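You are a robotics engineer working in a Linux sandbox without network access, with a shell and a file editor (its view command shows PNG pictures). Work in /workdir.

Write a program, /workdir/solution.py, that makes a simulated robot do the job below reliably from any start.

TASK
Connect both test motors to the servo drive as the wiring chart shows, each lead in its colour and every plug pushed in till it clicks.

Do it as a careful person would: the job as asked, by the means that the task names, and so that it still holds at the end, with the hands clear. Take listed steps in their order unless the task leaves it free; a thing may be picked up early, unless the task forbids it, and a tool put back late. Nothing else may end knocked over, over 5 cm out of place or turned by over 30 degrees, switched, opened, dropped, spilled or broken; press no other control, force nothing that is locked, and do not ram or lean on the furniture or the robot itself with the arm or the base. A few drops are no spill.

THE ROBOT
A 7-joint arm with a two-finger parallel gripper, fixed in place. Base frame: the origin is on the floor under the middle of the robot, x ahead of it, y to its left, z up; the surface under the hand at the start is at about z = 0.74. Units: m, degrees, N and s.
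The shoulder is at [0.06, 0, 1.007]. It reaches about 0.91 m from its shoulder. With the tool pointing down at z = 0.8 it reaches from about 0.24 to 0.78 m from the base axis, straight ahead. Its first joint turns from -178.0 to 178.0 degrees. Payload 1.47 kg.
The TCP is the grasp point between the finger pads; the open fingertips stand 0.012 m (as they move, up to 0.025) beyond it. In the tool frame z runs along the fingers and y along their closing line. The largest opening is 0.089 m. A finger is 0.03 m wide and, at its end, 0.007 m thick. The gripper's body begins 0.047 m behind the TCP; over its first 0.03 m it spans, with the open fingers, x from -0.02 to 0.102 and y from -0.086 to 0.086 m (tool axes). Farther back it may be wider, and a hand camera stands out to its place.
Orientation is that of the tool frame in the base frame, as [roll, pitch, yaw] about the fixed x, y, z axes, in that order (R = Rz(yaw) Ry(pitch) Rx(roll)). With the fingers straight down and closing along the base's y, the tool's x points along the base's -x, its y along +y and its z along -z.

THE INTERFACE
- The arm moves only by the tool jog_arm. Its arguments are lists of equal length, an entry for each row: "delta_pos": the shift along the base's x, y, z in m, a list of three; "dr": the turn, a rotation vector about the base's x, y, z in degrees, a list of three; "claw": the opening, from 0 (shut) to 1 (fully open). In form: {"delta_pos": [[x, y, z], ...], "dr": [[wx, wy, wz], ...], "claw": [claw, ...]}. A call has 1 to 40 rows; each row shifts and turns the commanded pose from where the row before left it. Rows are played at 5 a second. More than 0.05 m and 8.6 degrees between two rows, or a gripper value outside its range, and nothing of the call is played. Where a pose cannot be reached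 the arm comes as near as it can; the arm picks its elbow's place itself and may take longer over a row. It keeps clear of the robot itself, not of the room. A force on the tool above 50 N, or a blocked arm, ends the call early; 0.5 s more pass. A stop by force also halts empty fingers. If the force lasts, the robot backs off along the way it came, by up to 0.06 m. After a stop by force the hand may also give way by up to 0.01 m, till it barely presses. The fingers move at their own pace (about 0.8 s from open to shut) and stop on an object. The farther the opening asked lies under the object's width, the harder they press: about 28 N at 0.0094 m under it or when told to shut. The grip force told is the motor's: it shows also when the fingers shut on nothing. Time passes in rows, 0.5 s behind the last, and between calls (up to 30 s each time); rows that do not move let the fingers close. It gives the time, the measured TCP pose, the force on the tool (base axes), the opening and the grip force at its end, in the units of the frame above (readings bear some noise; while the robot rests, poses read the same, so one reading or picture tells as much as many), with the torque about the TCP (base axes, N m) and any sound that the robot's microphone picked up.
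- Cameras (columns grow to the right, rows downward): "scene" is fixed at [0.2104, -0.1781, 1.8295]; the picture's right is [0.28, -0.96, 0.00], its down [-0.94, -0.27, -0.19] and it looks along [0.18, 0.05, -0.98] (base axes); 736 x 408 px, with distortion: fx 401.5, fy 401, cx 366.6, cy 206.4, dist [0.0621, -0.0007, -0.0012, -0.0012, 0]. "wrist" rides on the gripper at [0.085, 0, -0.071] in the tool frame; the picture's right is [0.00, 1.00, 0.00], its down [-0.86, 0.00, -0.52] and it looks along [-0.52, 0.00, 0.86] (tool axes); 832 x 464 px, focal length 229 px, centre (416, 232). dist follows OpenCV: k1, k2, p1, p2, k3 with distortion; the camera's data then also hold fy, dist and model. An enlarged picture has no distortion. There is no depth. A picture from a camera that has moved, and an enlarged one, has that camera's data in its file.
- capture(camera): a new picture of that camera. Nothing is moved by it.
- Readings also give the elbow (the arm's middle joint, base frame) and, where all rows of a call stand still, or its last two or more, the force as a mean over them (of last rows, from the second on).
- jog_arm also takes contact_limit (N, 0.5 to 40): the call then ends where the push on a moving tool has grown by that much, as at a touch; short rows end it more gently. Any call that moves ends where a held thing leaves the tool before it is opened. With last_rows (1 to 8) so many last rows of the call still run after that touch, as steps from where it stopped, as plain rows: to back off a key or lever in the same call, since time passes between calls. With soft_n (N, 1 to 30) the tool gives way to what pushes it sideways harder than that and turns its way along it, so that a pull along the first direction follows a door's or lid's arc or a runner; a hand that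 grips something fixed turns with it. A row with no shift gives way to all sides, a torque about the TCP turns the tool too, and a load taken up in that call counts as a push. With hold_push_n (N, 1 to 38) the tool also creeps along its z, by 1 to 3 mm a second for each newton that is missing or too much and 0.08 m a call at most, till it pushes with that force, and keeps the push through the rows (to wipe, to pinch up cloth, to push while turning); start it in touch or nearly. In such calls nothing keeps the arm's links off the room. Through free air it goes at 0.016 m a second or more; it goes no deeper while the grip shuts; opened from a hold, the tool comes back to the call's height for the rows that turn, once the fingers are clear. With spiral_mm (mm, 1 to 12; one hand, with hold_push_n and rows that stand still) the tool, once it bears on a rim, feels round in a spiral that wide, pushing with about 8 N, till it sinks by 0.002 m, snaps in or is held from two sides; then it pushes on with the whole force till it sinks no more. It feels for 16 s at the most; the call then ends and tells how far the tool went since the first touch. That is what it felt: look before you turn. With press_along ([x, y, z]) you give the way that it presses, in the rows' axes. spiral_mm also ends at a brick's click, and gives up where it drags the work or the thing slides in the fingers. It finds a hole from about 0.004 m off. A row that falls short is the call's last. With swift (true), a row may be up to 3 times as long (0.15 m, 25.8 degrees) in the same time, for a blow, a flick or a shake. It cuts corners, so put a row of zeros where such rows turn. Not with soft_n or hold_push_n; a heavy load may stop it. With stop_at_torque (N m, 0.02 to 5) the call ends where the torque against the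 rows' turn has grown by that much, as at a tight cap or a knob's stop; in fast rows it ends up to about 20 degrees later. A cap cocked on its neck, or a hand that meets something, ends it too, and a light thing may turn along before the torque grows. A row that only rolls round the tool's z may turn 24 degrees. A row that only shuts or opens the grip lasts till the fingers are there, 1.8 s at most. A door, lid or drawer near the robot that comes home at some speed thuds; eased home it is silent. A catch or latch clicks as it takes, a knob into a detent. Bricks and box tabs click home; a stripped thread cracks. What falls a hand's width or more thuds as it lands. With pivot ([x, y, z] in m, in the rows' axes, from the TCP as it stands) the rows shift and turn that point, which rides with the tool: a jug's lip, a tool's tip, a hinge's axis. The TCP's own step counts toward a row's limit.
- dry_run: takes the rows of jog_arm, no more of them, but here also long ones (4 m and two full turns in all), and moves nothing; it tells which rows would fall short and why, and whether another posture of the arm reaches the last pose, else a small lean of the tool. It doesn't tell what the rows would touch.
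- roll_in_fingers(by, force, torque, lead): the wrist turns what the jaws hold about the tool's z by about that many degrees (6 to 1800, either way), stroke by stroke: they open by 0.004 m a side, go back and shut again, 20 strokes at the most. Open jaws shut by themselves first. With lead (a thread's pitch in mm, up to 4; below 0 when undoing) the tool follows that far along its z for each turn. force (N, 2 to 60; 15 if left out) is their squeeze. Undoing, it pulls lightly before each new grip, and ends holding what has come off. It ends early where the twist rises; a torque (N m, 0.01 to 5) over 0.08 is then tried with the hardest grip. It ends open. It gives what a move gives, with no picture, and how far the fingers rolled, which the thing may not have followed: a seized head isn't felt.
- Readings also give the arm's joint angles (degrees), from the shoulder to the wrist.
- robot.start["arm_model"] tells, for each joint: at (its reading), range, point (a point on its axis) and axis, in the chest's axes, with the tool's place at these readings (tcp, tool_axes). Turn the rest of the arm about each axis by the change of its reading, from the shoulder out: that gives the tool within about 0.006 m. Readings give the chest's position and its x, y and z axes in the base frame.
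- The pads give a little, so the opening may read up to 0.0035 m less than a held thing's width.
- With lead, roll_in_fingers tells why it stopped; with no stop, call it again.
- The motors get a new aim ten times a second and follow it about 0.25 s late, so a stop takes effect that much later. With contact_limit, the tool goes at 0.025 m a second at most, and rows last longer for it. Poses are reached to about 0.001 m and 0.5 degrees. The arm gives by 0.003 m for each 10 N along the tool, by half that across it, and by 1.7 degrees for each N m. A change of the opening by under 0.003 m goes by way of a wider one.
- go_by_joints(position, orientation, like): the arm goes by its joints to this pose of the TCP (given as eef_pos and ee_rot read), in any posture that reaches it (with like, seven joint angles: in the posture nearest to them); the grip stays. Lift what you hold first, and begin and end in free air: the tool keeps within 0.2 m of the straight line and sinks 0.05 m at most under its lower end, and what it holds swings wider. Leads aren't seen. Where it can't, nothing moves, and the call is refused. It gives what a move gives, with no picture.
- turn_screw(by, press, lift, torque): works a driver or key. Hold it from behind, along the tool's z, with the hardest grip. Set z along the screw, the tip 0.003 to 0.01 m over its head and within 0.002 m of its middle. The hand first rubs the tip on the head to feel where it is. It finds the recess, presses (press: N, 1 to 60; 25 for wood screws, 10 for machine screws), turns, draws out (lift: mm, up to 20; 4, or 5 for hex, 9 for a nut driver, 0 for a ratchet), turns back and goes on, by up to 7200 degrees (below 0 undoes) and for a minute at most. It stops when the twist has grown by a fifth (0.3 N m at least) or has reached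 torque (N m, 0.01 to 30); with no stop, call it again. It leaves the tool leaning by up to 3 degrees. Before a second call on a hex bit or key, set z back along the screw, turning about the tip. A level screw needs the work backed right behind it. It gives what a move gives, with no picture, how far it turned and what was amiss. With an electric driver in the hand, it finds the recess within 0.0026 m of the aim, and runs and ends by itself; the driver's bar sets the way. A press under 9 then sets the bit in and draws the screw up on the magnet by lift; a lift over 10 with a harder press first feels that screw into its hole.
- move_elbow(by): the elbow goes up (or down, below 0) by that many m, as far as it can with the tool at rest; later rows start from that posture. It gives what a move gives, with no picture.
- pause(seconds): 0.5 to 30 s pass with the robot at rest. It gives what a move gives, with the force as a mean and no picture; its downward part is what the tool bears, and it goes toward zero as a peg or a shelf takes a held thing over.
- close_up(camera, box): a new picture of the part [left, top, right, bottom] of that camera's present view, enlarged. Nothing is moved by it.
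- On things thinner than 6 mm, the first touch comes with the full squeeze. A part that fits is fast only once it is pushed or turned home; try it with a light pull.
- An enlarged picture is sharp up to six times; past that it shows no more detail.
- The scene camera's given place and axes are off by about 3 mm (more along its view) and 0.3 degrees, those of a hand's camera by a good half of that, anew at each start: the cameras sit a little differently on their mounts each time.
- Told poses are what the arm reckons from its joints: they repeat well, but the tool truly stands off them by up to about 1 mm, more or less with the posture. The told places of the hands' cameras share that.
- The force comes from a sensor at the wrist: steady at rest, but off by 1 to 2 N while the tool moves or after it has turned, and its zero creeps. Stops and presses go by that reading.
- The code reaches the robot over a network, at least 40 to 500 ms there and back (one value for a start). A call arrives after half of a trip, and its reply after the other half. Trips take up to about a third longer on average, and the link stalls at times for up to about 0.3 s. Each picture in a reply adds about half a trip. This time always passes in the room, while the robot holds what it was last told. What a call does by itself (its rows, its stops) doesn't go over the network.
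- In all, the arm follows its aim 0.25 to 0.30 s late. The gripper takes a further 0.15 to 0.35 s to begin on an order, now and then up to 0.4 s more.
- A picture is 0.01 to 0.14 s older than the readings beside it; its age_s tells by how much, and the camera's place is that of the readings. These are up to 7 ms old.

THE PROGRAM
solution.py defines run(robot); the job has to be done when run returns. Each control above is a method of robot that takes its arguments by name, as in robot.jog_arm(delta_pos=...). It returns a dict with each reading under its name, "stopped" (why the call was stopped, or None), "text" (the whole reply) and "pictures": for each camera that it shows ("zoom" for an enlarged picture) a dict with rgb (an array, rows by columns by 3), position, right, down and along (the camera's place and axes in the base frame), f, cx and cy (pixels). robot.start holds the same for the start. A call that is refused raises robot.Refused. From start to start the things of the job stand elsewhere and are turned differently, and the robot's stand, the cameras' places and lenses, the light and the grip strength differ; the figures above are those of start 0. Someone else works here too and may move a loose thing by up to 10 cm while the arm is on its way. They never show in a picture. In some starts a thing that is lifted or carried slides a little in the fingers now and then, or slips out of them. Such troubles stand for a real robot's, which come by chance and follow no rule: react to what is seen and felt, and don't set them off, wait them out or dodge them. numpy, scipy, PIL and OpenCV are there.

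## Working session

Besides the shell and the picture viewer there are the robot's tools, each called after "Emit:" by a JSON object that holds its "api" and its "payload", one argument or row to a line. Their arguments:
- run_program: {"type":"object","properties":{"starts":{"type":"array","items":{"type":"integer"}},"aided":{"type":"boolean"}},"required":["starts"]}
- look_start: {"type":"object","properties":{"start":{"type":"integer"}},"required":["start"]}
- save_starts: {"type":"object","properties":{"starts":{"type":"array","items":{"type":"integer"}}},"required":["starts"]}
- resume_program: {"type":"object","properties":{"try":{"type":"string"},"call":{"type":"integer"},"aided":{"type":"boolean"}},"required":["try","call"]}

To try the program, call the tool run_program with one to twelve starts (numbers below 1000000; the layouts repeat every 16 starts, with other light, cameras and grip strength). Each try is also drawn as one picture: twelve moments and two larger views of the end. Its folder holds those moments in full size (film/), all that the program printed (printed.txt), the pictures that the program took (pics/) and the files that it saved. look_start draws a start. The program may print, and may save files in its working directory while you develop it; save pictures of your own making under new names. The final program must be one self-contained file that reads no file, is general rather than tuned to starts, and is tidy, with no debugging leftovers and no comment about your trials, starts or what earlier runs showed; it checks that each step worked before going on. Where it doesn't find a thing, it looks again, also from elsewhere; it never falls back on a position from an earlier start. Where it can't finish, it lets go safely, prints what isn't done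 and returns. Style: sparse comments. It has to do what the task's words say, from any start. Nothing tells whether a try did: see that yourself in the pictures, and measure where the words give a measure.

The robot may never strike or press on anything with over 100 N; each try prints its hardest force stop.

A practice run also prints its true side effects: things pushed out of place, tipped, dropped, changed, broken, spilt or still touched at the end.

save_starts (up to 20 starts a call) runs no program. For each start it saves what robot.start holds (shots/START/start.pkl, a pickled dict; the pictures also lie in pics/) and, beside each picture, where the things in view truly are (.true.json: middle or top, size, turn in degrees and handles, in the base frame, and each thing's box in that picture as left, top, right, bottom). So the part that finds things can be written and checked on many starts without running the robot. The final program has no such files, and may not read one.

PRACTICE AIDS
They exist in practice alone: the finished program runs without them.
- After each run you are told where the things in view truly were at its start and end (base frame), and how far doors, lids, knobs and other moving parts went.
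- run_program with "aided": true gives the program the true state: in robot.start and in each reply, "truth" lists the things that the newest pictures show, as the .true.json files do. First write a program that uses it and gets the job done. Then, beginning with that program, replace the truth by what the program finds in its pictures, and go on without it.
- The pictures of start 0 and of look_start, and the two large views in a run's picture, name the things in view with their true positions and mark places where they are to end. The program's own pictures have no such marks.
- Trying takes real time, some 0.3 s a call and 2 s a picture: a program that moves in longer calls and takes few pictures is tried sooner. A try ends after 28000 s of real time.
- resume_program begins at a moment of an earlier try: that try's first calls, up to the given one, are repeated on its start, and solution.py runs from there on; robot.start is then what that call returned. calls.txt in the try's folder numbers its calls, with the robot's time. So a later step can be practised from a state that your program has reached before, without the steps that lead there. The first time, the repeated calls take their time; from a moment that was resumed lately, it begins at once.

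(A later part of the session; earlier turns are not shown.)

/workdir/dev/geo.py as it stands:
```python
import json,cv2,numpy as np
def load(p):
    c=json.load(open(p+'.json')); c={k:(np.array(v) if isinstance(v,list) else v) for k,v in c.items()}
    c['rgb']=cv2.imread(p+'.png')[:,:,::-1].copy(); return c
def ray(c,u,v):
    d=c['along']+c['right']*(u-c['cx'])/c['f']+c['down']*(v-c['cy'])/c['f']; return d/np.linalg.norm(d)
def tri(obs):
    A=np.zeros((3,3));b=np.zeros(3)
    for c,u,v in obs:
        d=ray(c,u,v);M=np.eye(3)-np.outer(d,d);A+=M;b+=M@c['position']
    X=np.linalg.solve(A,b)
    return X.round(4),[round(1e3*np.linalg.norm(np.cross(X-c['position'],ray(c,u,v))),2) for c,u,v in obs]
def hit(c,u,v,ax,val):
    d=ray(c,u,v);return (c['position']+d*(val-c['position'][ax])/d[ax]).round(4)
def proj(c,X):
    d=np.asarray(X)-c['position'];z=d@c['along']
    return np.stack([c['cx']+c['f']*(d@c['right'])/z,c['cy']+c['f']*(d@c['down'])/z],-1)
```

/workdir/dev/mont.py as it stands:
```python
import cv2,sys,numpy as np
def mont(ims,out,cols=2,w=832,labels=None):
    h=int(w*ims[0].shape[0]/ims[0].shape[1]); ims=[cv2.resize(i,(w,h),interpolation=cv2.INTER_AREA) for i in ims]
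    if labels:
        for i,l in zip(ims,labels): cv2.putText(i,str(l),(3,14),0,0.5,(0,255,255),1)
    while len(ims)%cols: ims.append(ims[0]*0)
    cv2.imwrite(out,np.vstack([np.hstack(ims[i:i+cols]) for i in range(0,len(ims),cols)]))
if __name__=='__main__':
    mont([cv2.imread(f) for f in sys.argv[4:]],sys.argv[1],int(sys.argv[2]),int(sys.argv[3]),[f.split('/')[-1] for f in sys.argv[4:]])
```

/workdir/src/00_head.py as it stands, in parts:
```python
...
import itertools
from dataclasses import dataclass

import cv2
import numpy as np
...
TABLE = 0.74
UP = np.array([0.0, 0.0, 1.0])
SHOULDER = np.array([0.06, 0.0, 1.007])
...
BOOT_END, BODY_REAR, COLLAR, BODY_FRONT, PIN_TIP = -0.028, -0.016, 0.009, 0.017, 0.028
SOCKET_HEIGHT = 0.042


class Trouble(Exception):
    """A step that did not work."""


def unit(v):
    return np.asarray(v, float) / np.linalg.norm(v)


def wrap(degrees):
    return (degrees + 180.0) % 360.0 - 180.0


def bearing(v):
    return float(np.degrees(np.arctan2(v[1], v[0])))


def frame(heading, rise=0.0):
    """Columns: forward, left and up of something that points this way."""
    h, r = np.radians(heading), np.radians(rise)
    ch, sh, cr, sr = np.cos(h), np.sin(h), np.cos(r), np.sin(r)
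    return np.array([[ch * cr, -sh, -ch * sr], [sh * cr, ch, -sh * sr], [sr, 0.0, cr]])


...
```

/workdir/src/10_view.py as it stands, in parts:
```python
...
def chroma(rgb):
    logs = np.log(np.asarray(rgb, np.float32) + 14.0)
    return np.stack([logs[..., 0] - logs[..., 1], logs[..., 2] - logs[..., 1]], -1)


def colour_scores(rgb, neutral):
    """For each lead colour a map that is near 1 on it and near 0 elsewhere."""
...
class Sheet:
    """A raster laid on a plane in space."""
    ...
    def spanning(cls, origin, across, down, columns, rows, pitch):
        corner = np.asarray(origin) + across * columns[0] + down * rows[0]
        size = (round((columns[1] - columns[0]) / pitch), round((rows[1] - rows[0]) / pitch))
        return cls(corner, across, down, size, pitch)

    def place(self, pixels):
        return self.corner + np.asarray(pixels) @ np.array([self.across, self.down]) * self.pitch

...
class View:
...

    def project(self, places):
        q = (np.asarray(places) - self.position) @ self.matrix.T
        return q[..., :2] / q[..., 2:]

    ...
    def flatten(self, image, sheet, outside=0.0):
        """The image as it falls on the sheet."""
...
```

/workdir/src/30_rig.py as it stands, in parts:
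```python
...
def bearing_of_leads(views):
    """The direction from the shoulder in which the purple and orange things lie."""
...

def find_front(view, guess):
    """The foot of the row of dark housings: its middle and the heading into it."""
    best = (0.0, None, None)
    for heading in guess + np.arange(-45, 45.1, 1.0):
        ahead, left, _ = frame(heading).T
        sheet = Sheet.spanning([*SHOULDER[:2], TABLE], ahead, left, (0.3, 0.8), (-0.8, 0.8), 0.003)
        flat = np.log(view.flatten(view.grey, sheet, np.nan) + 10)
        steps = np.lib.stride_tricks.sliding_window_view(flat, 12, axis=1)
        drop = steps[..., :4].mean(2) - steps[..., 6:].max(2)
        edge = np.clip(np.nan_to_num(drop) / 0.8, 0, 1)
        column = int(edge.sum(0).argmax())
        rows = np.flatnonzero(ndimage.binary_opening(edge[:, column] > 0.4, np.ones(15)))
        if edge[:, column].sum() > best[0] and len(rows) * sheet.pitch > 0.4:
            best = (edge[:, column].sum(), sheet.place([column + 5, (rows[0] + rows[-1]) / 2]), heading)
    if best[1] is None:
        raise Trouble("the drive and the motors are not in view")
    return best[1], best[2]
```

```bash
cd /workdir; cat > src/20_arm.py <<'EOF'
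# ---------------------------------------------------------------- the arm

TOOL_IN_HAND = np.diag([-1.0, 1.0, -1.0])


class Arm:
    """Moves and looks in the bench frame. A hand frame is forward, left, up, with the camera behind."""

    def __init__(self, robot):
        self.robot = robot
        self.turn, self.origin = np.eye(3), np.zeros(3)
        self.camera_shift = np.zeros(3)
        self.reading = robot.start
        self.opening = min(self.width, FULL_OPENING)
        self.aim, self.aim_hand = self.position, self.hand

    @property
    def position(self):
        return self.turn.T @ (np.array(self.reading["eef_pos"]) - self.origin)

    @property
    def hand(self):
        tool = Rotation.from_euler("xyz", self.reading["ee_rot"], degrees=True).as_matrix()
        return self.turn.T @ tool @ TOOL_IN_HAND

    @property
    def width(self):
        return self.reading["grip_width"]

    @property
    def force(self):
        return self.turn.T @ np.array(self.reading["contact_force"])

    @property
    def shoulder(self):
        return self.turn.T @ (SHOULDER - self.origin)

    @property
    def side(self):
        """1 if the wrist is wound for work on the left, -1 for the right."""
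        return 1 if self.reading["joint angles"][6] < 0 else -1

    def rebase(self, origin, heading):
        turn, origin = frame(heading), np.array([origin[0], origin[1], 0.0])
        self.aim, self.aim_hand = turn.T @ (self.aim - origin), turn.T @ self.aim_hand
        self.origin, self.turn = self.origin + self.turn @ origin, self.turn @ turn

    def _rows(self, poses, step, turn_step):
        shifts, turns = [], []
        position, hand = self.aim, self.aim_hand
        for goal, goal_hand in poses:
            shift = self.turn @ (np.asarray(goal) - position)
            turn = self.turn @ Rotation.from_matrix(goal_hand @ hand.T).as_rotvec(degrees=True)
            count = int(max(np.linalg.norm(shift) / step, np.linalg.norm(turn) / turn_step)) + 1
            shifts += [(shift / count).tolist()] * count
            turns += [(turn / count).tolist()] * count
            position, hand = np.asarray(goal), goal_hand
        return shifts, turns

    def can_follow(self, poses):
        shifts, turns = self._rows(poses, 0.3, 45.0)
        reply = self.robot.dry_run(delta_pos=shifts, dr=turns, claw=[self.opening / FULL_OPENING] * len(shifts))
        return "fall short" not in reply["text"]

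    def move(self, goal=None, hand=None, opening=None, step=0.04, limit=None, free=True):
        """A straight move, ended by a push of limit newtons. True if it ran to its end."""
        goal = self.aim if goal is None else np.array(goal, float)
        hand = self.aim_hand if hand is None else hand
        if opening is not None:
            self.opening = opening
        shifts, turns = self._rows([(goal, hand)], step, 8.0)
        guard = {} if limit is None else {"contact_limit": limit}
        for i in range(0, len(shifts), 40):
            rows = shifts[i:i + 40]
            self.reading = self.robot.jog_arm(delta_pos=rows, dr=turns[i:i + 40],
                                              claw=[self.opening / FULL_OPENING] * len(rows), **guard)
            if "out of reach" in self.reading["text"]:
                self.aim, self.aim_hand = self.position, self.hand
                return False
            if self.reading["stopped"]:
                way = (goal - self.aim) / max(np.linalg.norm(goal - self.aim), 1e-6)
                self.aim = self.aim + way * (way @ (self.position - self.aim))
                self.aim_hand = self.hand if np.linalg.norm(np.sum(turns, 0)) > 1.0 else hand
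                return False
        self.aim, self.aim_hand = goal, hand
        if free:
            self._track()
        return True

    def _track(self):
        """Rows count from the commanded pose, which is never told: follow it by the readings in free air."""
        miss = self.position - self.aim
        twist = Rotation.from_matrix(self.hand @ self.aim_hand.T).as_rotvec()
        gain = 1.0 if np.linalg.norm(miss) > 0.002 or np.linalg.norm(twist) > 0.015 else 0.25
        self.aim = self.aim + gain * miss
        self.aim_hand = Rotation.from_rotvec(gain * twist).as_matrix() @ self.aim_hand

    def grip(self, opening):
        self.move(opening=opening, free=False)

    def rise(self, z):
        if self.aim[2] < z - 0.002:
            self.move([*self.aim[:2], z], step=0.025)

    def wind(self, side, heading=0.0, afresh=False):
        """Winds the wrist for one side, with the elbow out to the other, where it spares the last joint."""
        joints = self.reading["joint angles"]
        if side == self.side and joints[1] > 10 and 15 < joints[2] * side < 130 and not afresh:
            return
        home = self.shoulder + 0.38 * frame(heading)[:, 0] + [0, 0, 0.04]
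        self.rise(TABLE + 0.17)
        swing = wrap(heading - bearing(self.aim - self.shoulder))
        if np.linalg.norm(self.aim - home) > 0.03 and abs(swing) < 70:
            self.move(home, frame(swing) @ self.aim_hand)
        tool = self.turn @ frame(heading + 18 * side) @ TOOL_IN_HAND
        base = heading + bearing(self.turn[:, 0])
        try:
            self.reading = self.robot.go_by_joints(
                position=(self.turn @ home + self.origin).tolist(),
                orientation=Rotation.from_matrix(tool).as_euler("xyz", degrees=True).tolist(),
                like=[base - 100 * side, 40, 110 * side, 125, -35 * side, 78, -172 * side])
        except self.robot.Refused as refusal:
            raise Trouble(f"the arm could not change its posture ({refusal})")
        self.aim, self.aim_hand = home, frame(heading + 18 * side)
        self._track()

    def look(self, centre=(416, 232), zoom=1.0):
        """A picture from the hand, enlarged about a pixel of the whole view."""
        half = np.array([416.0, 232.0]) / zoom
        centre = np.clip(centre, half, np.array([832, 464]) - half)
        box = np.round(np.r_[centre - half, centre + half]).astype(int).tolist()
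        view = View(self.robot.close_up(camera="wrist", box=box)["pictures"]["zoom"], self.turn, self.origin)
        view.position = view.position + self.hand @ self.camera_shift
        return view

    def pixel_of(self, place):
        """Roughly where a place shows in the hand camera's whole view."""
        ray = self.hand.T @ (np.asarray(place) - self.position) - [-0.085, 0, 0.071]
        depth = ray @ [0.517, 0, -0.856]
        return np.array([416 + 229 * ray[1] / depth, 232 + 229 * (ray @ [0.856, 0, 0.517]) / depth])

    def look_at(self, place, zoom):
        return self.look(self.pixel_of(place), zoom)


EOF
cat > dev/hooks.py <<'EOF'

# ================= development hooks =================
import pickle as _pk
_LOG = open('log.txt', 'w')
_N = [0]
def log(*a):
    print(*[np.round(x, 4).tolist() if isinstance(x, (np.ndarray, float, np.floating)) else x for x in a], file=_LOG, flush=True)
class _Spy:
    def __init__(s, r): s._r = r; s.start = r.start; s.Refused = r.Refused; s.truth = r.start.get('truth'); s.n = 0
    def __getattr__(s, name):
        def call(**kw):
            s.n += 1; _N[0] = s.n
            r = getattr(s._r, name)(**kw)
            if r.get('pictures'): s.truth = r.get('truth')
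            if 'eef_pos' in r:
                extra = [l[:150] for l in r['text'].split('\n') if not l.startswith(('t:', 'eef', 'ee_rot', 'contact_f', 'torque', 'grip_w', 'grasp_f', 'joint', 'elbow', 'chest', 'mean f'))]
                log('    #%d' % s.n, name[:3], 't', r['t'], r['eef_pos'], 'F', r['contact_force'], 'w', r['grip_width'], 'J', [int(j) for j in r['joint angles']], kw.get('contact_limit', ''), *extra)
            elif name == 'dry_run': log('    #%d dry' % s.n, r['text'][:200])
            return r
        return call
_look = Arm.look
def _look2(self, *a, **k):
    import sys
    v = _look(self, *a, **k)
    f = sys._getframe(1)
    while f.f_code.co_name in ('look_at', '<listcomp>'): f = f.f_back
    v.tag = '%04d_%s' % (_N[0], f.f_code.co_name)
    _pk.dump(dict(jpg=cv2.imencode('.jpg', v.rgb[:, :, ::-1].astype(np.uint8), [cv2.IMWRITE_JPEG_QUALITY, 97, cv2.IMWRITE_JPEG_SAMPLING_FACTOR, cv2.IMWRITE_JPEG_SAMPLING_FACTOR_444])[1], position=v.position, matrix=v.matrix, turn=self.turn, origin=self.origin, tcp=self.position, hand=self.hand, width=self.width, shift=self.camera_shift, truth=self.robot.truth), open('v%s.pkl' % v.tag, 'wb'))
    log('    #%d look' % _N[0], v.tag)
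    return v
Arm.look = _look2
_run = run
def run(robot):
    _run(_Spy(robot))
EOF
cat > dev/lib.py <<'EOF'
import glob,pickle,time,sys,os,json
exec(''.join(open(f).read() for f in sorted(glob.glob('/workdir/src/[0-8]*.py'))))
sys.path.insert(0,'/workdir/dev')
from mont import mont
np.set_printoptions(precision=4,suppress=True,linewidth=200)
def log(*a): pass
def loadv(p):
    d=pickle.load(open(p,'rb')); v=View.__new__(View)
    v.rgb=cv2.imdecode(d['jpg'],1)[:,:,::-1].astype(np.float32); v.grey=v.rgb.mean(2)
    for k in d:
        if k!='jpg': setattr(v,k,d[k])
    v.tag=p.split('/')[-2].split('_')[1]+' '+os.path.basename(p)[1:-4]; v.path=p
    return v
def bgr(a): return np.ascontiguousarray(np.clip(a,0,255)[:,:,::-1].astype(np.uint8))
def runs(lo,hi=None): return [r for r in sorted(glob.glob('/workdir/runs/*')) if lo<=int(os.path.basename(r).split('_')[0])<=(hi or lo)]
EOF
cat > dev/x_run.py <<'EOF'
def run(robot):
    arm = Arm(robot)
    guess = bearing_of_leads([View(p) for p in robot.start["pictures"].values()])
    arm.wind(arm.side, guess, afresh=True)
    arm.move(SHOULDER + 0.33 * frame(guess)[:, 0] + [0, 0, 0.06], frame(guess, 15))
    arm.look()
    arm.look((416, 300), 3.2)
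EOF
cat src/[0-8]*.py dev/x_run.py dev/hooks.py > solution.py
```

```text
(no output)
```

Emit:
{"api": "run_program", "payload": {
  "starts": [1,2,13,14],
  "aided": true
}}

```text
start 1: the program ran to its end; ended at 7 s after 5 calls; force stops 0; side effects: none; picture: runs/009_start1/film.png
truly, at the start (base frame, m): purple brake lead middle [0.093, 0.535, 0.743]; purple plug middle [0.193, 0.609, 0.746], turned -73.0 degrees; purple plug middle [0.217, 0.532, 0.746], turned -73.0 degrees; orange power lead middle [0.005, 0.651, 0.744]; orange plug middle [0.108, 0.719, 0.748], turned -76.0 degrees; orange plug middle [0.128, 0.641, 0.748], turned -76.0 degrees; green encoder lead middle [0.239, 0.356, 0.744]; green plug middle [0.3, 0.467, 0.746], turned -48.0 degrees; green plug middle [0.354, 0.4, 0.747], turned -49.0 degrees; orange power lead middle [0.296, 0.321, 0.745]; orange plug middle [0.402, 0.387, 0.748], turned -77.0 degrees; orange plug middle [0.418, 0.309, 0.748], turned -77.0 degrees; green encoder lead middle [0.445, 0.076, 0.743]; green plug middle [0.521, 0.175, 0.746], turned -55.0 degrees; green plug middle [0.564, 0.108, 0.746], turned -57.0 degrees; purple brake lead middle [0.484, 0.176, 0.744]
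truly, at the end (base frame, m): purple brake lead middle [0.093, 0.535, 0.743]; purple plug middle [0.193, 0.609, 0.746], turned -73.0 degrees; purple plug middle [0.217, 0.532, 0.746], turned -73.0 degrees; orange power lead middle [0.005, 0.651, 0.744]; orange plug middle [0.108, 0.719, 0.748], turned -76.0 degrees; orange plug middle [0.128, 0.641, 0.748], turned -76.0 degrees; green encoder lead middle [0.239, 0.356, 0.744]; green plug middle [0.3, 0.467, 0.746], turned -48.0 degrees; green plug middle [0.354, 0.4, 0.747], turned -49.0 degrees; orange power lead middle [0.296, 0.321, 0.745]; orange plug middle [0.402, 0.387, 0.748], turned -77.0 degrees; orange plug middle [0.418, 0.309, 0.748], turned -77.0 degrees; green encoder lead middle [0.445, 0.076, 0.743]; green plug middle [0.521, 0.175, 0.746], turned -55.0 degrees; green plug middle [0.564, 0.108, 0.746], turned -57.0 degrees; purple brake lead middle [0.484, 0.176, 0.744]

start 2: the program ran to its end; ended at 10 s after 5 calls; force stops 0; side effects: none; picture: runs/009_start2/film.png
truly, at the start (base frame, m): purple brake lead middle [0.306, -0.044, 0.743]; purple plug middle [0.405, 0.031, 0.746], turned -72.0 degrees; purple plug middle [0.431, -0.045, 0.746], turned -72.0 degrees; orange power lead middle [0.284, 0.186, 0.744]; orange plug middle [0.399, 0.231, 0.748], turned -88.0 degrees; orange plug middle [0.402, 0.151, 0.748], turned -88.0 degrees; green encoder lead middle [0.409, -0.002, 0.747]; green plug middle [0.529, -0.007, 0.746], turned -109.0 degrees; green plug middle [0.503, -0.083, 0.746], turned -109.0 degrees; orange power lead middle [0.364, -0.235, 0.744]; orange plug middle [0.459, -0.156, 0.748], turned -69.0 degrees; orange plug middle [0.488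, -0.231, 0.748], turned -69.0 degrees; green encoder lead middle [0.416, -0.413, 0.744]; green plug middle [0.54, -0.423, 0.746], turned -113.0 degrees; green plug middle [0.508, -0.497, 0.746], turned -115.0 degrees; purple brake lead middle [0.327, -0.364, 0.743]
truly, at the end (base frame, m): purple brake lead middle [0.306, -0.044, 0.743]; purple plug middle [0.405, 0.031, 0.746], turned -72.0 degrees; purple plug middle [0.431, -0.045, 0.746], turned -72.0 degrees; orange power lead middle [0.284, 0.186, 0.744]; orange plug middle [0.399, 0.231, 0.748], turned -88.0 degrees; orange plug middle [0.402, 0.151, 0.748], turned -88.0 degrees; green encoder lead middle [0.409, -0.002, 0.747]; green plug middle [0.529, -0.007, 0.746], turned -109.0 degrees; green plug middle [0.503, -0.083, 0.746], turned -109.0 degrees; orange power lead middle [0.364, -0.235, 0.744]; orange plug middle [0.459, -0.156, 0.748], turned -69.0 degrees; orange plug middle [0.488, -0.231, 0.748], turned -69.0 degrees; green encoder lead middle [0.416, -0.413, 0.744]; green plug middle [0.54, -0.423, 0.746], turned -113.0 degrees; green plug middle [0.508, -0.497, 0.746], turned -115.0 degrees; purple brake lead middle [0.327, -0.364, 0.743]

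start 13: the program ran to its end; ended at 8 s after 5 calls; force stops 0; side effects: none; picture: runs/009_start13/film.png
truly, at the start (base frame, m): purple brake lead middle [0.298, 0.213, 0.743]; purple plug middle [0.416, 0.247, 0.746], turned -93.0 degrees; purple plug middle [0.415, 0.171, 0.746], turned -91.0 degrees; orange power lead middle [0.359, 0.315, 0.745]; orange plug middle [0.444, 0.405, 0.748], turned -62.0 degrees; orange plug middle [0.481, 0.333, 0.748], turned -63.0 degrees; green encoder lead middle [0.397, 0.057, 0.743]; green plug middle [0.498, 0.115, 0.746], turned -70.0 degrees; green plug middle [0.525, 0.04, 0.746], turned -70.0 degrees; orange power lead middle [0.364, -0.035, 0.745]; orange plug middle [0.485, -0.003, 0.748], turned -94.0 degrees; orange plug middle [0.477, -0.083, 0.748], turned -94.0 degrees; green encoder lead middle [0.404, -0.358, 0.743]; green plug middle [0.499, -0.277, 0.746], turned -69.0 degrees; green plug middle [0.528, -0.352, 0.746], turned -69.0 degrees; purple brake lead middle [0.266, -0.06, 0.741]
truly, at the end (base frame, m): purple brake lead middle [0.298, 0.213, 0.743]; purple plug middle [0.416, 0.247, 0.746], turned -93.0 degrees; purple plug middle [0.415, 0.171, 0.746], turned -91.0 degrees; orange power lead middle [0.359, 0.315, 0.745]; orange plug middle [0.444, 0.405, 0.748], turned -62.0 degrees; orange plug middle [0.481, 0.333, 0.748], turned -63.0 degrees; green encoder lead middle [0.397, 0.057, 0.743]; green plug middle [0.498, 0.115, 0.746], turned -70.0 degrees; green plug middle [0.525, 0.04, 0.746], turned -70.0 degrees; orange power lead middle [0.364, -0.035, 0.745]; orange plug middle [0.485, -0.003, 0.748], turned -94.0 degrees; orange plug middle [0.477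, -0.083, 0.748], turned -94.0 degrees; green encoder lead middle [0.404, -0.358, 0.743]; green plug middle [0.499, -0.277, 0.746], turned -69.0 degrees; green plug middle [0.528, -0.352, 0.746], turned -69.0 degrees; purple brake lead middle [0.266, -0.06, 0.741]

start 14: the program ran to its end; ended at 10 s after 5 calls; force stops 0; side effects: none; picture: runs/009_start14/film.png
truly, at the start (base frame, m): purple brake lead middle [0.17, 0.465, 0.743]; purple plug middle [0.228, 0.575, 0.746], turned -47.0 degrees; purple plug middle [0.283, 0.517, 0.746], turned -47.0 degrees; orange power lead middle [0.03, 0.57, 0.744]; orange plug middle [0.126, 0.648, 0.748], turned -70.0 degrees; orange plug middle [0.154, 0.573, 0.748], turned -69.0 degrees; green encoder lead middle [0.294, 0.328, 0.743]; green plug middle [0.323, 0.449, 0.746], turned -33.0 degrees; green plug middle [0.391, 0.406, 0.746], turned -33.0 degrees; orange power lead middle [0.338, 0.217, 0.744]; orange plug middle [0.394, 0.327, 0.748], turned -46.0 degrees; orange plug middle [0.45, 0.27, 0.748], turned -46.0 degrees; green encoder lead middle [0.629, 0.04, 0.743]; green plug middle [0.642, 0.163, 0.746], turned -25.0 degrees; green plug middle [0.715, 0.129, 0.746], turned -25.0 degrees; purple brake lead middle [0.465, 0.162, 0.743]
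truly, at the end (base frame, m): purple brake lead middle [0.17, 0.465, 0.743]; purple plug middle [0.228, 0.575, 0.746], turned -47.0 degrees; purple plug middle [0.283, 0.517, 0.746], turned -47.0 degrees; orange power lead middle [0.03, 0.57, 0.744]; orange plug middle [0.126, 0.648, 0.748], turned -70.0 degrees; orange plug middle [0.154, 0.573, 0.748], turned -69.0 degrees; green encoder lead middle [0.294, 0.328, 0.743]; green plug middle [0.323, 0.449, 0.746], turned -33.0 degrees; green plug middle [0.391, 0.406, 0.746], turned -33.0 degrees; orange power lead middle [0.338, 0.217, 0.744]; orange plug middle [0.394, 0.327, 0.748], turned -46.0 degrees; orange plug middle [0.45, 0.27, 0.748], turned -46.0 degrees; green encoder lead middle [0.629, 0.04, 0.743]; green plug middle [0.642, 0.163, 0.746], turned -25.0 degrees; green plug middle [0.715, 0.129, 0.746], turned -25.0 degrees; purple brake lead middle [0.465, 0.162, 0.743]
```

```bash
cd /workdir; cat runs/009_start{1,2}/log.txt | cut -c1-160; cat > dev/t2.py <<'EOF'
exec(open('/workdir/dev/lib.py').read())
ims=[]
for r in runs(9):
    for p in sorted(glob.glob(r+'/v*.pkl')): ims.append(bgr(loadv(p).rgb))
mont(ims[0::2]+ims[1::2][:2],'/workdir/v/a.png',2,832)
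EOF
python3 dev/t2.py
```

```text
    #1 jog t 1.4 [0.3024, 0.2915, 1.0463] F [-0.3, 0.2, -0.2] w 0.0888 J [52, -19, -1, 123, 0, 76, -143] 
    #2 go_ t 5.0 [0.3033, 0.292, 1.0471] F [-0.8, 0.3, -0.3] w 0.0888 J [-54, 42, 125, 120, -33, 87, -166] 
    #3 jog t 6.2 [0.2711, 0.2536, 1.0668] F [-0.3, 0.3, 0.1] w 0.0888 J [-71, 57, 144, 137, -38, 81, -144] 
    #4 look 0004_run
    #5 look 0005_run
    #1 jog t 2.1 [0.4254, -0.1023, 1.0467] F [-0.5, -0.2, -0.4] w 0.0887 J [67, -49, -56, 120, -39, 92, -125] 
    #2 go_ t 7.8 [0.4256, -0.1022, 1.0465] F [-0.1, 0.0, 0.1] w 0.0887 J [-110, 53, 123, 119, -42, 94, -159] 
    #3 jog t 9.3 [0.3773, -0.0886, 1.0672] F [-0.6, -0.3, 0.4] w 0.0887 J [-127, 64, 141, 136, -44, 88, -137] 
    #4 look 0004_run
    #5 look 0005_run
```

View /workdir/v/a.png

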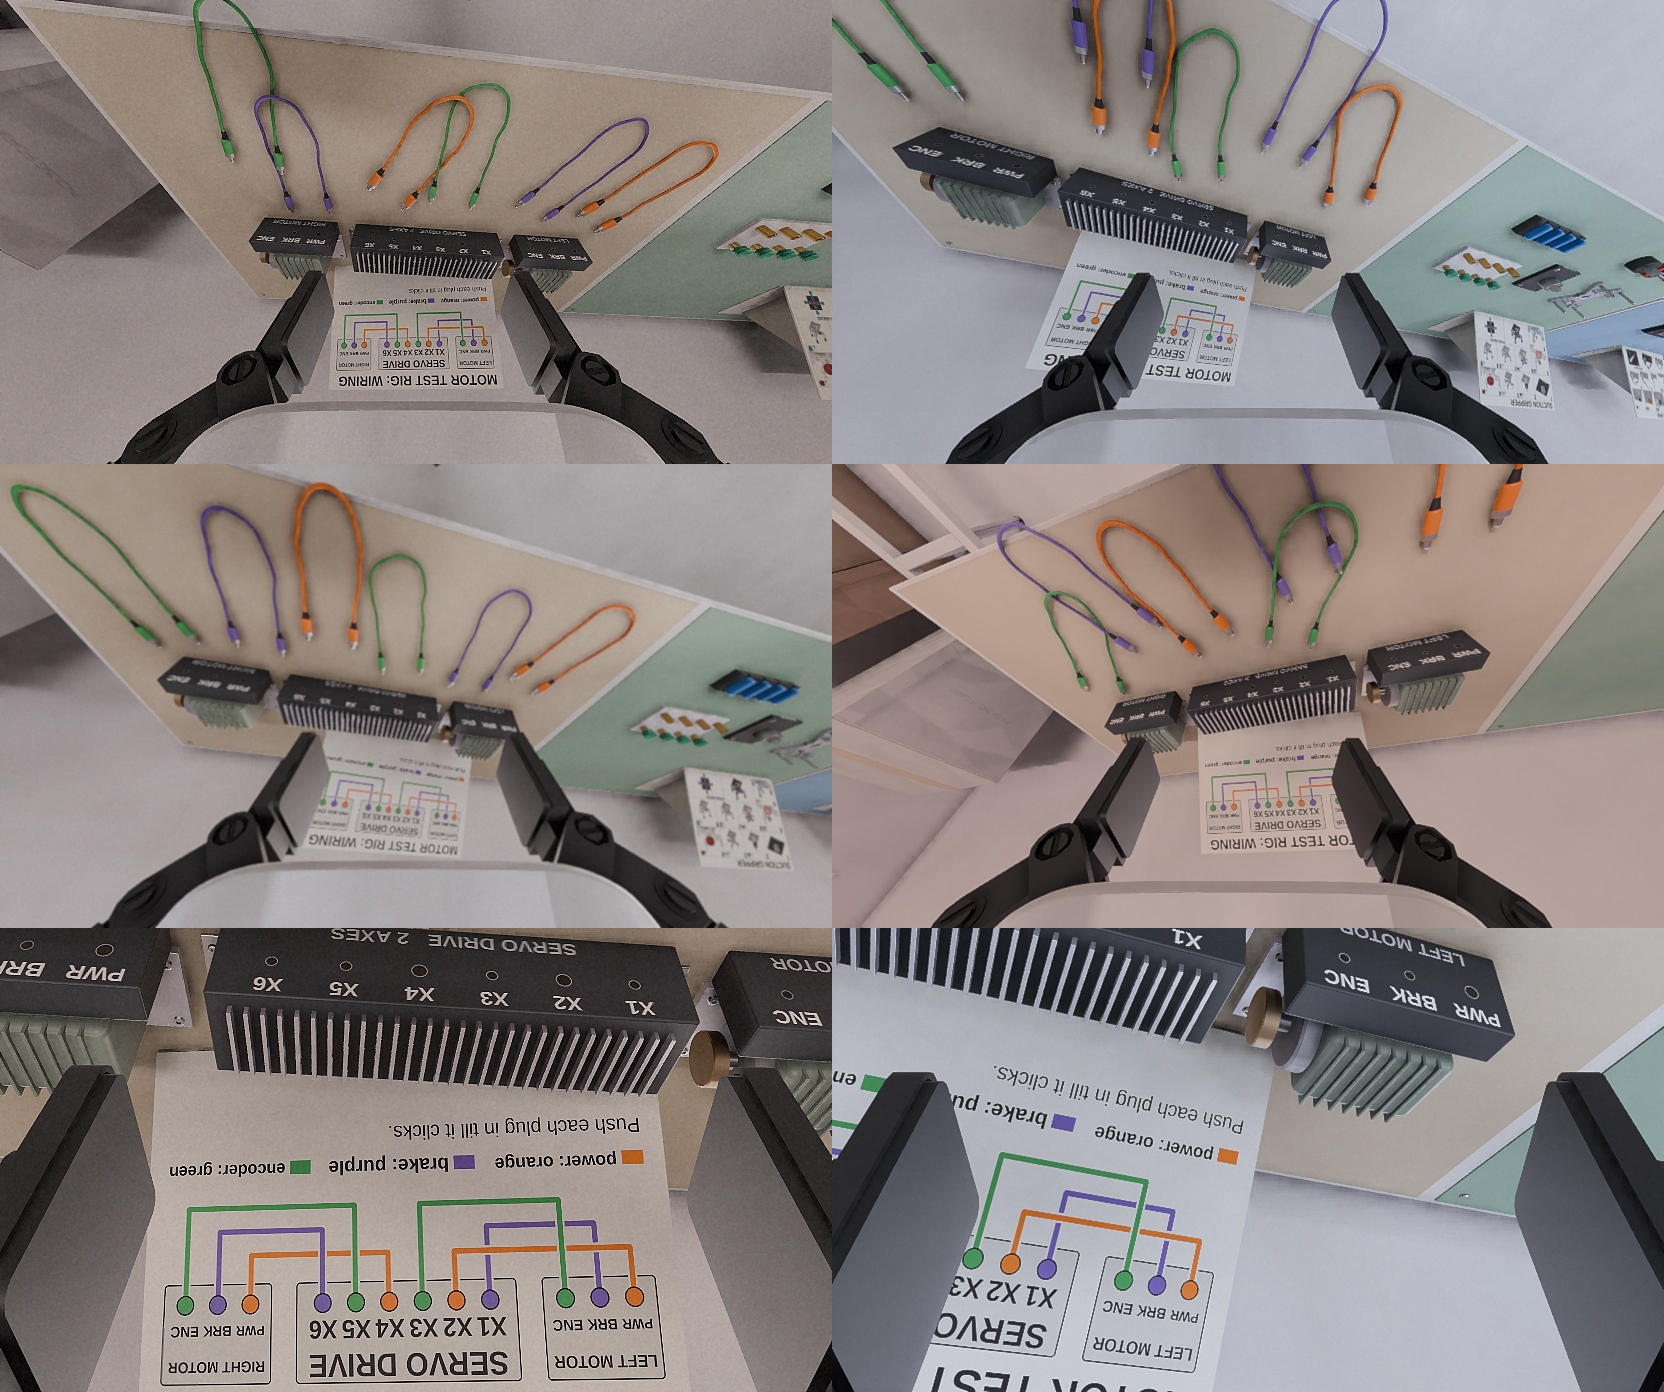

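```bash
cd /workdir; python3 - <<'EOF'
s=open('src/10_view.py').read()
s=s.replace('''    def project(self, places):''','''    @cached_property
    def colours(self):
        """Colour scores against the picture's own light background."""
        coarse = cv2.resize(self.rgb, None, fx=0.125, fy=0.125, interpolation=cv2.INTER_AREA).reshape(-1, 3)
        light = coarse.min(1) > 0.7 * np.percentile(coarse.min(1), 90)
        return colour_scores(cv2.GaussianBlur(self.rgb, (0, 0), 0.6), np.median(chroma(coarse[light]), 0))

    @cached_property
    def dark(self):
        """Near 1 on black things."""
        level = cv2.GaussianBlur(self.rgb, (0, 0), 0.6).max(2) / np.percentile(self.grey, 85)
        return np.clip((0.68 - level) / 0.2, 0, 1) * np.clip(1.6 - 3 * np.max(list(self.colours.values()), 0), 0, 1)

    def project(self, places):''')
s+='''def meeting_point(places, directions):
    """The point nearest to several lines."""
    across = [np.eye(3) - np.outer(unit(d), unit(d)) for d in directions]
    return np.linalg.solve(sum(across), sum(a @ p for a, p in zip(across, places)))


def peaks(score, spacing, floor):
    """Pixels of the local maxima, best first."""
    score = score.copy()
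    while True:
        _, value, _, pixel = cv2.minMaxLoc(score)
        if value < floor:
            return
        yield np.array(pixel), value
        cv2.circle(score, pixel, int(spacing), floor - 1.0, -1)


def routes(cost, ends):
    """For each pair of end pixels, the cost and the pixels of the cheapest way between them."""
    rows, columns = cost.shape
    index = np.arange(cost.size).reshape(cost.shape)
    pairs = ((index[:, :-1], index[:, 1:], 1.0), (index[:-1], index[1:], 1.0),
             (index[:-1, :-1], index[1:, 1:], 1.414), (index[:-1, 1:], index[1:, :-1], 1.414))
    first = np.concatenate([a.ravel() for a, _, _ in pairs])
    second = np.concatenate([b.ravel() for _, b, _ in pairs])
    length = np.concatenate([np.full(a.size, k) for a, _, k in pairs])
    graph = sparse.csr_matrix((length * (cost.flat[first] + cost.flat[second]) / 2, (first, second)),
                              shape=(cost.size, cost.size))
    nodes = [index[row, column] for column, row in np.clip(np.round(ends), 0, [columns - 1, rows - 1]).astype(int)]
    distance, before = dijkstra(graph, directed=False, indices=nodes[:-1], return_predecessors=True)
    found = {}
    for i, j in itertools.combinations(range(len(nodes)), 2):
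        way = [nodes[j]]
        while way[-1] != nodes[i]:
            way.append(before[i, way[-1]])
        found[i, j] = (distance[i, nodes[j]], np.array(np.divmod(way[::-1], columns))[::-1].T)
    return found


PAIRINGS = (((0, 1), (2, 3)), ((0, 2), (1, 3)), ((0, 3), (1, 2)))


'''
open('src/10_view.py','w').write(s)
s=open('src/00_head.py').read()
s=s.replace("from dataclasses import dataclass\n","from dataclasses import dataclass\nfrom functools import cached_property\n")
open('src/00_head.py','w').write(s)
s=open('src/20_arm.py').read()
s=s.replace("home = self.shoulder + 0.38 * frame(heading)[:, 0] + [0, 0, 0.04]","home = self.shoulder + 0.43 * frame(heading)[:, 0]")
s=s.replace("like=[base - 100 * side, 40, 110 * side, 125, -35 * side, 78, -172 * side]","like=[base - 80 * side, 36, 95 * side, 115, -35 * side, 75, -172 * side]")
s=s.replace('''        view.position = view.position + self.hand @ self.camera_shift
''','''        view.position = view.position + self.hand @ self.camera_shift
''')
s=s.rstrip()+'''

    def calibrate(self):
        """Finds how the camera sits on its mount from the corners of the open fingertips."""
        self.camera_shift = np.zeros(3)
        view = self.look((416, 272), 3.0)
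        ahead, left, up = self.hand.T
        corners, rays = [], []
        for side in (1, -1):
            corner = self.position - 0.015 * ahead + side * (self.width / 2 + 0.007) * left - 0.012 * up
            sheet = Sheet.spanning(corner, -side * left, up, (-0.008, 0.014), (-0.011, 0.02), 0.0001)
            flat = cv2.GaussianBlur(np.log(view.flatten(view.rgb.max(2), sheet) + 20), (0, 0), 2.0)
            drop_up, drop_in = (np.clip(-g, 0, None) for g in np.gradient(flat))
            score = np.sqrt(np.abs(cv2.blur(drop_up, (36, 1), anchor=(0, 0))[:-100, 10:-50]
                                   * cv2.blur(drop_in, (1, 80), anchor=(0, 0))[20:-80, :-60]))
            _, value, _, pixel = cv2.minMaxLoc(score)
            if value < 0.04:
                raise Trouble("the fingertips do not stand out in the picture")
            corners.append(corner)
            rays.append(sheet.place(pixel) - view.position)
            log('corner', value, self.hand.T @ (sheet.place(pixel) - corner))  # DEV
        camera = meeting_point(corners, rays)
        if np.linalg.norm(np.cross(corners[0] - camera, unit(rays[0]))) > 0.001:
            raise Trouble("the fingertips were not made out")
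        self.camera_shift = self.hand.T @ (camera - view.position)
        log('shift', self.camera_shift)  # DEV


'''
open('src/20_arm.py','w').write(s)
s=open('src/30_rig.py').read()
s=s[:s.index('def find_front')]+'''def find_front(view, guess):
    """The foot of the row of dark housings: its middle and the heading into it."""
    grey = view.grey.copy()
    grey[265:] = np.nan
    best = (0.0, None, None)
    for heading in guess + np.arange(-45, 45.1, 0.5):
        ahead, left, _ = frame(heading).T
        sheet = Sheet.spanning([*SHOULDER[:2], TABLE], ahead, left, (0.35, 0.8), (-0.75, 0.75), 0.003)
        flat = np.log(view.flatten(grey, sheet, np.nan) + 10)
        steps = np.lib.stride_tricks.sliding_window_view(flat, 26, axis=1)
        drop = np.minimum(steps[..., :2].mean(2) - steps[..., 3:5].mean(2),
                          steps[..., :2].mean(2) - steps[..., 5:].mean(2))
        edge = np.clip(np.nan_to_num(drop) / 0.6, 0, 1)
        column = int(edge.sum(0).argmax())
        solid = ndimage.binary_opening(ndimage.uniform_filter1d(edge[:, column], 9) > 0.35, np.ones(20))
        runs, count = ndimage.label(ndimage.binary_closing(solid, np.ones(30)))
        if not count:
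            continue
        rows = np.flatnonzero(runs == np.bincount(runs)[1:].argmax() + 1)
        if edge[rows, column].sum() > best[0] and len(rows) * sheet.pitch > 0.4:
            best = (edge[rows, column].sum(), sheet.place([column + 2.2, rows.mean()]), heading)
            front_len = len(rows) * sheet.pitch  # DEV
    if best[1] is None:
        raise Trouble("the drive and the motors are not in view")
    log('front', *best, front_len)  # DEV
    return best[1], best[2]


def read_chart(view):
    """The connections as (colour, terminal, terminal), with the twelve terminals counted from the left."""
    behind = int(view.project([0.03, 0.0, TABLE + 0.07])[1])
    paper = view.rgb[max(behind, 0):]
    middle = paper[:, 300:532].reshape(-1, 3)
    neutral = np.median(chroma(middle[middle.min(1) > np.percentile(middle.min(1), 60)]), 0)
    scores = colour_scores(cv2.GaussianBlur(paper, (0, 0), 0.7), neutral + (0.04, -0.06))
    thickness = {name: ndimage.distance_transform_edt(s > 0.45).astype(np.float32) for name, s in scores.items()}
    radius = float(np.median([t.max() for t in thickness.values()]))
    dots = [(name, pixel) for name, t in thickness.items() for pixel, _ in peaks(t, 3 * radius + 1, 0.6 * radius + 0.5)]
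    if not 12 <= len(dots) <= 60:
        raise Trouble("the chart's terminals are not in view")
    places = np.array([pixel for _, pixel in dots], float)
    rows = [np.flatnonzero(np.abs((places - a) @ unit([a[1] - b[1], b[0] - a[0]])) < 0.8 * radius)
            for a, b in itertools.combinations(places, 2) if np.linalg.norm(a - b) > 10 * radius]
    row = sorted(max(rows, key=len, default=[]), key=lambda i: -places[i, 0])
    wiring = []
    for name, score in scores.items():
        terminals = [k for k, i in enumerate(row) if dots[i][0] == name]
        if len(terminals) != 4:
            raise Trouble(f"the chart's {name} terminals were not made out")
        line = cv2.dilate(score, np.ones((2, 2), np.uint8))[::2, ::2] > 0.35
        ways = routes(np.where(line, 0.02, 1.0), places[[row[k] for k in terminals]] / 2)
        for i, j in min(PAIRINGS, key=lambda pairing: sum(ways[pair][0] for pair in pairing)):
            if (terminals[i] in DRIVE) == (terminals[j] in DRIVE):
                raise Trouble(f"a {name} line of the chart was not followed from a motor to the drive")
            wiring.append((name, terminals[i], terminals[j]))
    return wiring


def find_rings(view, centre, half_width):
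    """The light rims of the sockets, where they fall on the upright plane through centre."""
    sheet = Sheet.spanning(centre, np.array([0.0, 1.0, 0.0]), UP, (-half_width, half_width), (-0.022, 0.022), 0.0002)
    flat = np.log(view.flatten(view.grey, sheet, 60.0) + 20)
    ridge = cv2.GaussianBlur(flat, (0, 0), 1.0) - cv2.GaussianBlur(flat, (0, 0), 4.0)
    y, x = np.mgrid[-32:33, -32:33] * sheet.pitch
    sector = (np.floor(np.arctan2(y, x) / np.pi * 6) % 12).astype(int)
    fits = []
    for radius in RING_RADII:
        rim = np.exp(-0.5 * ((np.hypot(x, y) - radius) / 0.0002) ** 2).astype(np.float32)
        arcs = [cv2.filter2D(ridge, -1, rim * (sector == k) / rim[sector == k].sum()) for k in range(12)]
        fits.append(np.exp(np.mean(np.log(np.clip(arcs, 0.001, None)), 0)))
    fits = np.array(fits)
    rings = [(sheet.place(pixel), fits[:, pixel[1], pixel[0]].argmax() == 1, value)
             for pixel, value in peaks(fits.max(0), 0.03 / sheet.pitch, 0.02)]
    log('rings', [(np.round(p, 4).tolist()[1:], bool(b), round(v, 3)) for p, b, v in rings])  # DEV
    return rings


@dataclass
class Socket:
    name: str
    mouth: np.ndarray
    heading: float
    wide: bool


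def map_sockets(views):
    """The twelve sockets from the left, from pictures taken along the rig."""
    sightings = sorted(((place, wide, view.position) for view in views for place, wide, _ in
                        find_rings(view, [0.0, view.position[1], TABLE + SOCKET_HEIGHT], 0.16)), key=lambda s: -s[0][1])
    breaks = [0] + [i for i in range(1, len(sightings)) if sightings[i - 1][0][1] - sightings[i][0][1] > 0.012]
    found = []
    for start, end in zip(breaks, breaks[1:] + [None]):
        group = sightings[start:end]
        if len(group) < 2:
            continue
        mouth = meeting_point([s[2] for s in group], [s[0] - s[2] for s in group])
        miss = max(np.linalg.norm(np.cross(mouth - s[2], unit(s[0] - s[2]))) for s in group)
        log('socket', mouth, len(group), miss)  # DEV
        if miss < 0.002 and abs(mouth[2] - TABLE - SOCKET_HEIGHT) < 0.008:
            found.append((mouth, np.mean([s[1] for s in group]) > 0.5))
    if len(found) != len(TERMINALS):
        raise Trouble(f"{len(found)} sockets were seen instead of {len(TERMINALS)}")
    sockets = []
    for housing in (range(0, 3), DRIVE, range(9, 12)):
        mouths = np.array([found[k][0] for k in housing])
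        heading = bearing(mouths[0] - mouths[-1]) - 90.0
        sockets += [Socket(TERMINALS[k], found[k][0], heading, found[k][1]) for k in housing]
    return sockets


'''
open('src/30_rig.py','w').write(s)
s=open('src/00_head.py').read()
s=s.replace("SOCKET_HEIGHT = 0.042\n","""SOCKET_HEIGHT = 0.042
RING_RADII = (0.0036, 0.005)
TERMINALS = ["left PWR", "left BRK", "left ENC", "X1", "X2", "X3", "X4", "X5", "X6",
             "right PWR", "right BRK", "right ENC"]
DRIVE = range(3, 9)
""")
open('src/00_head.py','w').write(s)
EOF
cat > dev/t2.py <<'EOF'
exec(open('/workdir/dev/lib.py').read())
log=print
for r in runs(9):
    v=loadv(r+'/v0004_run.pkl'); t=time.time(); find_front(v,bearing(v.hand[:,0])); print(time.time()-t)
from geo import load
for n,y,x in (('003_start0/pics/007_zoom',0.22,0.59),('003_start0/pics/004_zoom',-0.04,0.589),('004_start0/pics/012_zoom',-0.04,0.587),('004_start0/pics/015_zoom',0.22,0.588)):
    v=View(load('/workdir/runs/'+n))
    for RING_RADII in ((.0035,.0049),(.0037,.0051),(.0039,.0053)): find_rings(v,[x,y,.782],0.16)
EOF
python3 dev/t2.py
```

```text
front 219.32358 [0.4248 0.484  0.74  ] 44.599999999999994 0.75
1.5488340854644775
front 198.92899 [0.5906 0.0345 0.74  ] -3.552713678800501e-15 0.75
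1.5090973377227783
front 173.75269 [0.4598 0.4442 0.74  ] 44.699999999999996 0.744
1.504558801651001
front 187.9284 [ 0.5898 -0.1132  0.74  ] -0.40000000000000924 0.75
1.5435502529144287
rings [([0.221, 0.7816], False, 0.24), ([0.27, 0.7818], True, 0.222), ([0.172, 0.7814], False, 0.209)]
rings [([0.221, 0.7816], False, 0.405), ([0.27, 0.7818], True, 0.372), ([0.172, 0.7814], False, 0.343)]
rings [([0.221, 0.7816], False, 0.384), ([0.27, 0.7818], True, 0.364), ([0.172, 0.7814], False, 0.322)]
rings [([-0.039, 0.782], False, 0.254), ([0.0096, 0.7822], True, 0.233), ([-0.0878, 0.7818], True, 0.229)]
rings [([-0.039, 0.782], False, 0.387), ([-0.0878, 0.7818], True, 0.379), ([0.0096, 0.7822], True, 0.365)]
rings [([-0.0878, 0.7818], True, 0.361), ([-0.039, 0.782], False, 0.34), ([0.0096, 0.7822], True, 0.335)]
rings [([-0.0368, 0.7812], False, 0.26), ([-0.0854, 0.7808], True, 0.25), ([0.0118, 0.7814], True, 0.244), ([-0.134, 0.7806], False, 0.236), ([0.0604, 0.7818], False, 0.211)]
rings [([-0.0368, 0.7812], False, 0.343), ([-0.0854, 0.7808], True, 0.339), ([0.0118, 0.7814], True, 0.324), ([-0.134, 0.7806], False, 0.302), ([0.0604, 0.7818], False, 0.261)]
rings [([-0.0854, 0.7808], True, 0.323), ([-0.0368, 0.7812], False, 0.312), ([0.0118, 0.7814], True, 0.303), ([-0.134, 0.7806], False, 0.27), ([0.0604, 0.7818], False, 0.232)]
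rings [([0.2226, 0.7802], False, 0.288), ([0.1736, 0.78], False, 0.232), ([0.2716, 0.7804], True, 0.228), ([0.1398, 0.7808], True, 0.022), ([0.3652, 0.76], False, 0.02)]
rings [([0.2226, 0.7802], False, 0.393), ([0.2716, 0.7804], True, 0.334), ([0.1736, 0.78], False, 0.323), ([0.1402, 0.781], True, 0.021)]
rings [([0.2226, 0.7802], False, 0.374), ([0.2716, 0.7804], True, 0.335), ([0.1736, 0.78], False, 0.309), ([0.1402, 0.7812], True, 0.022)]
```

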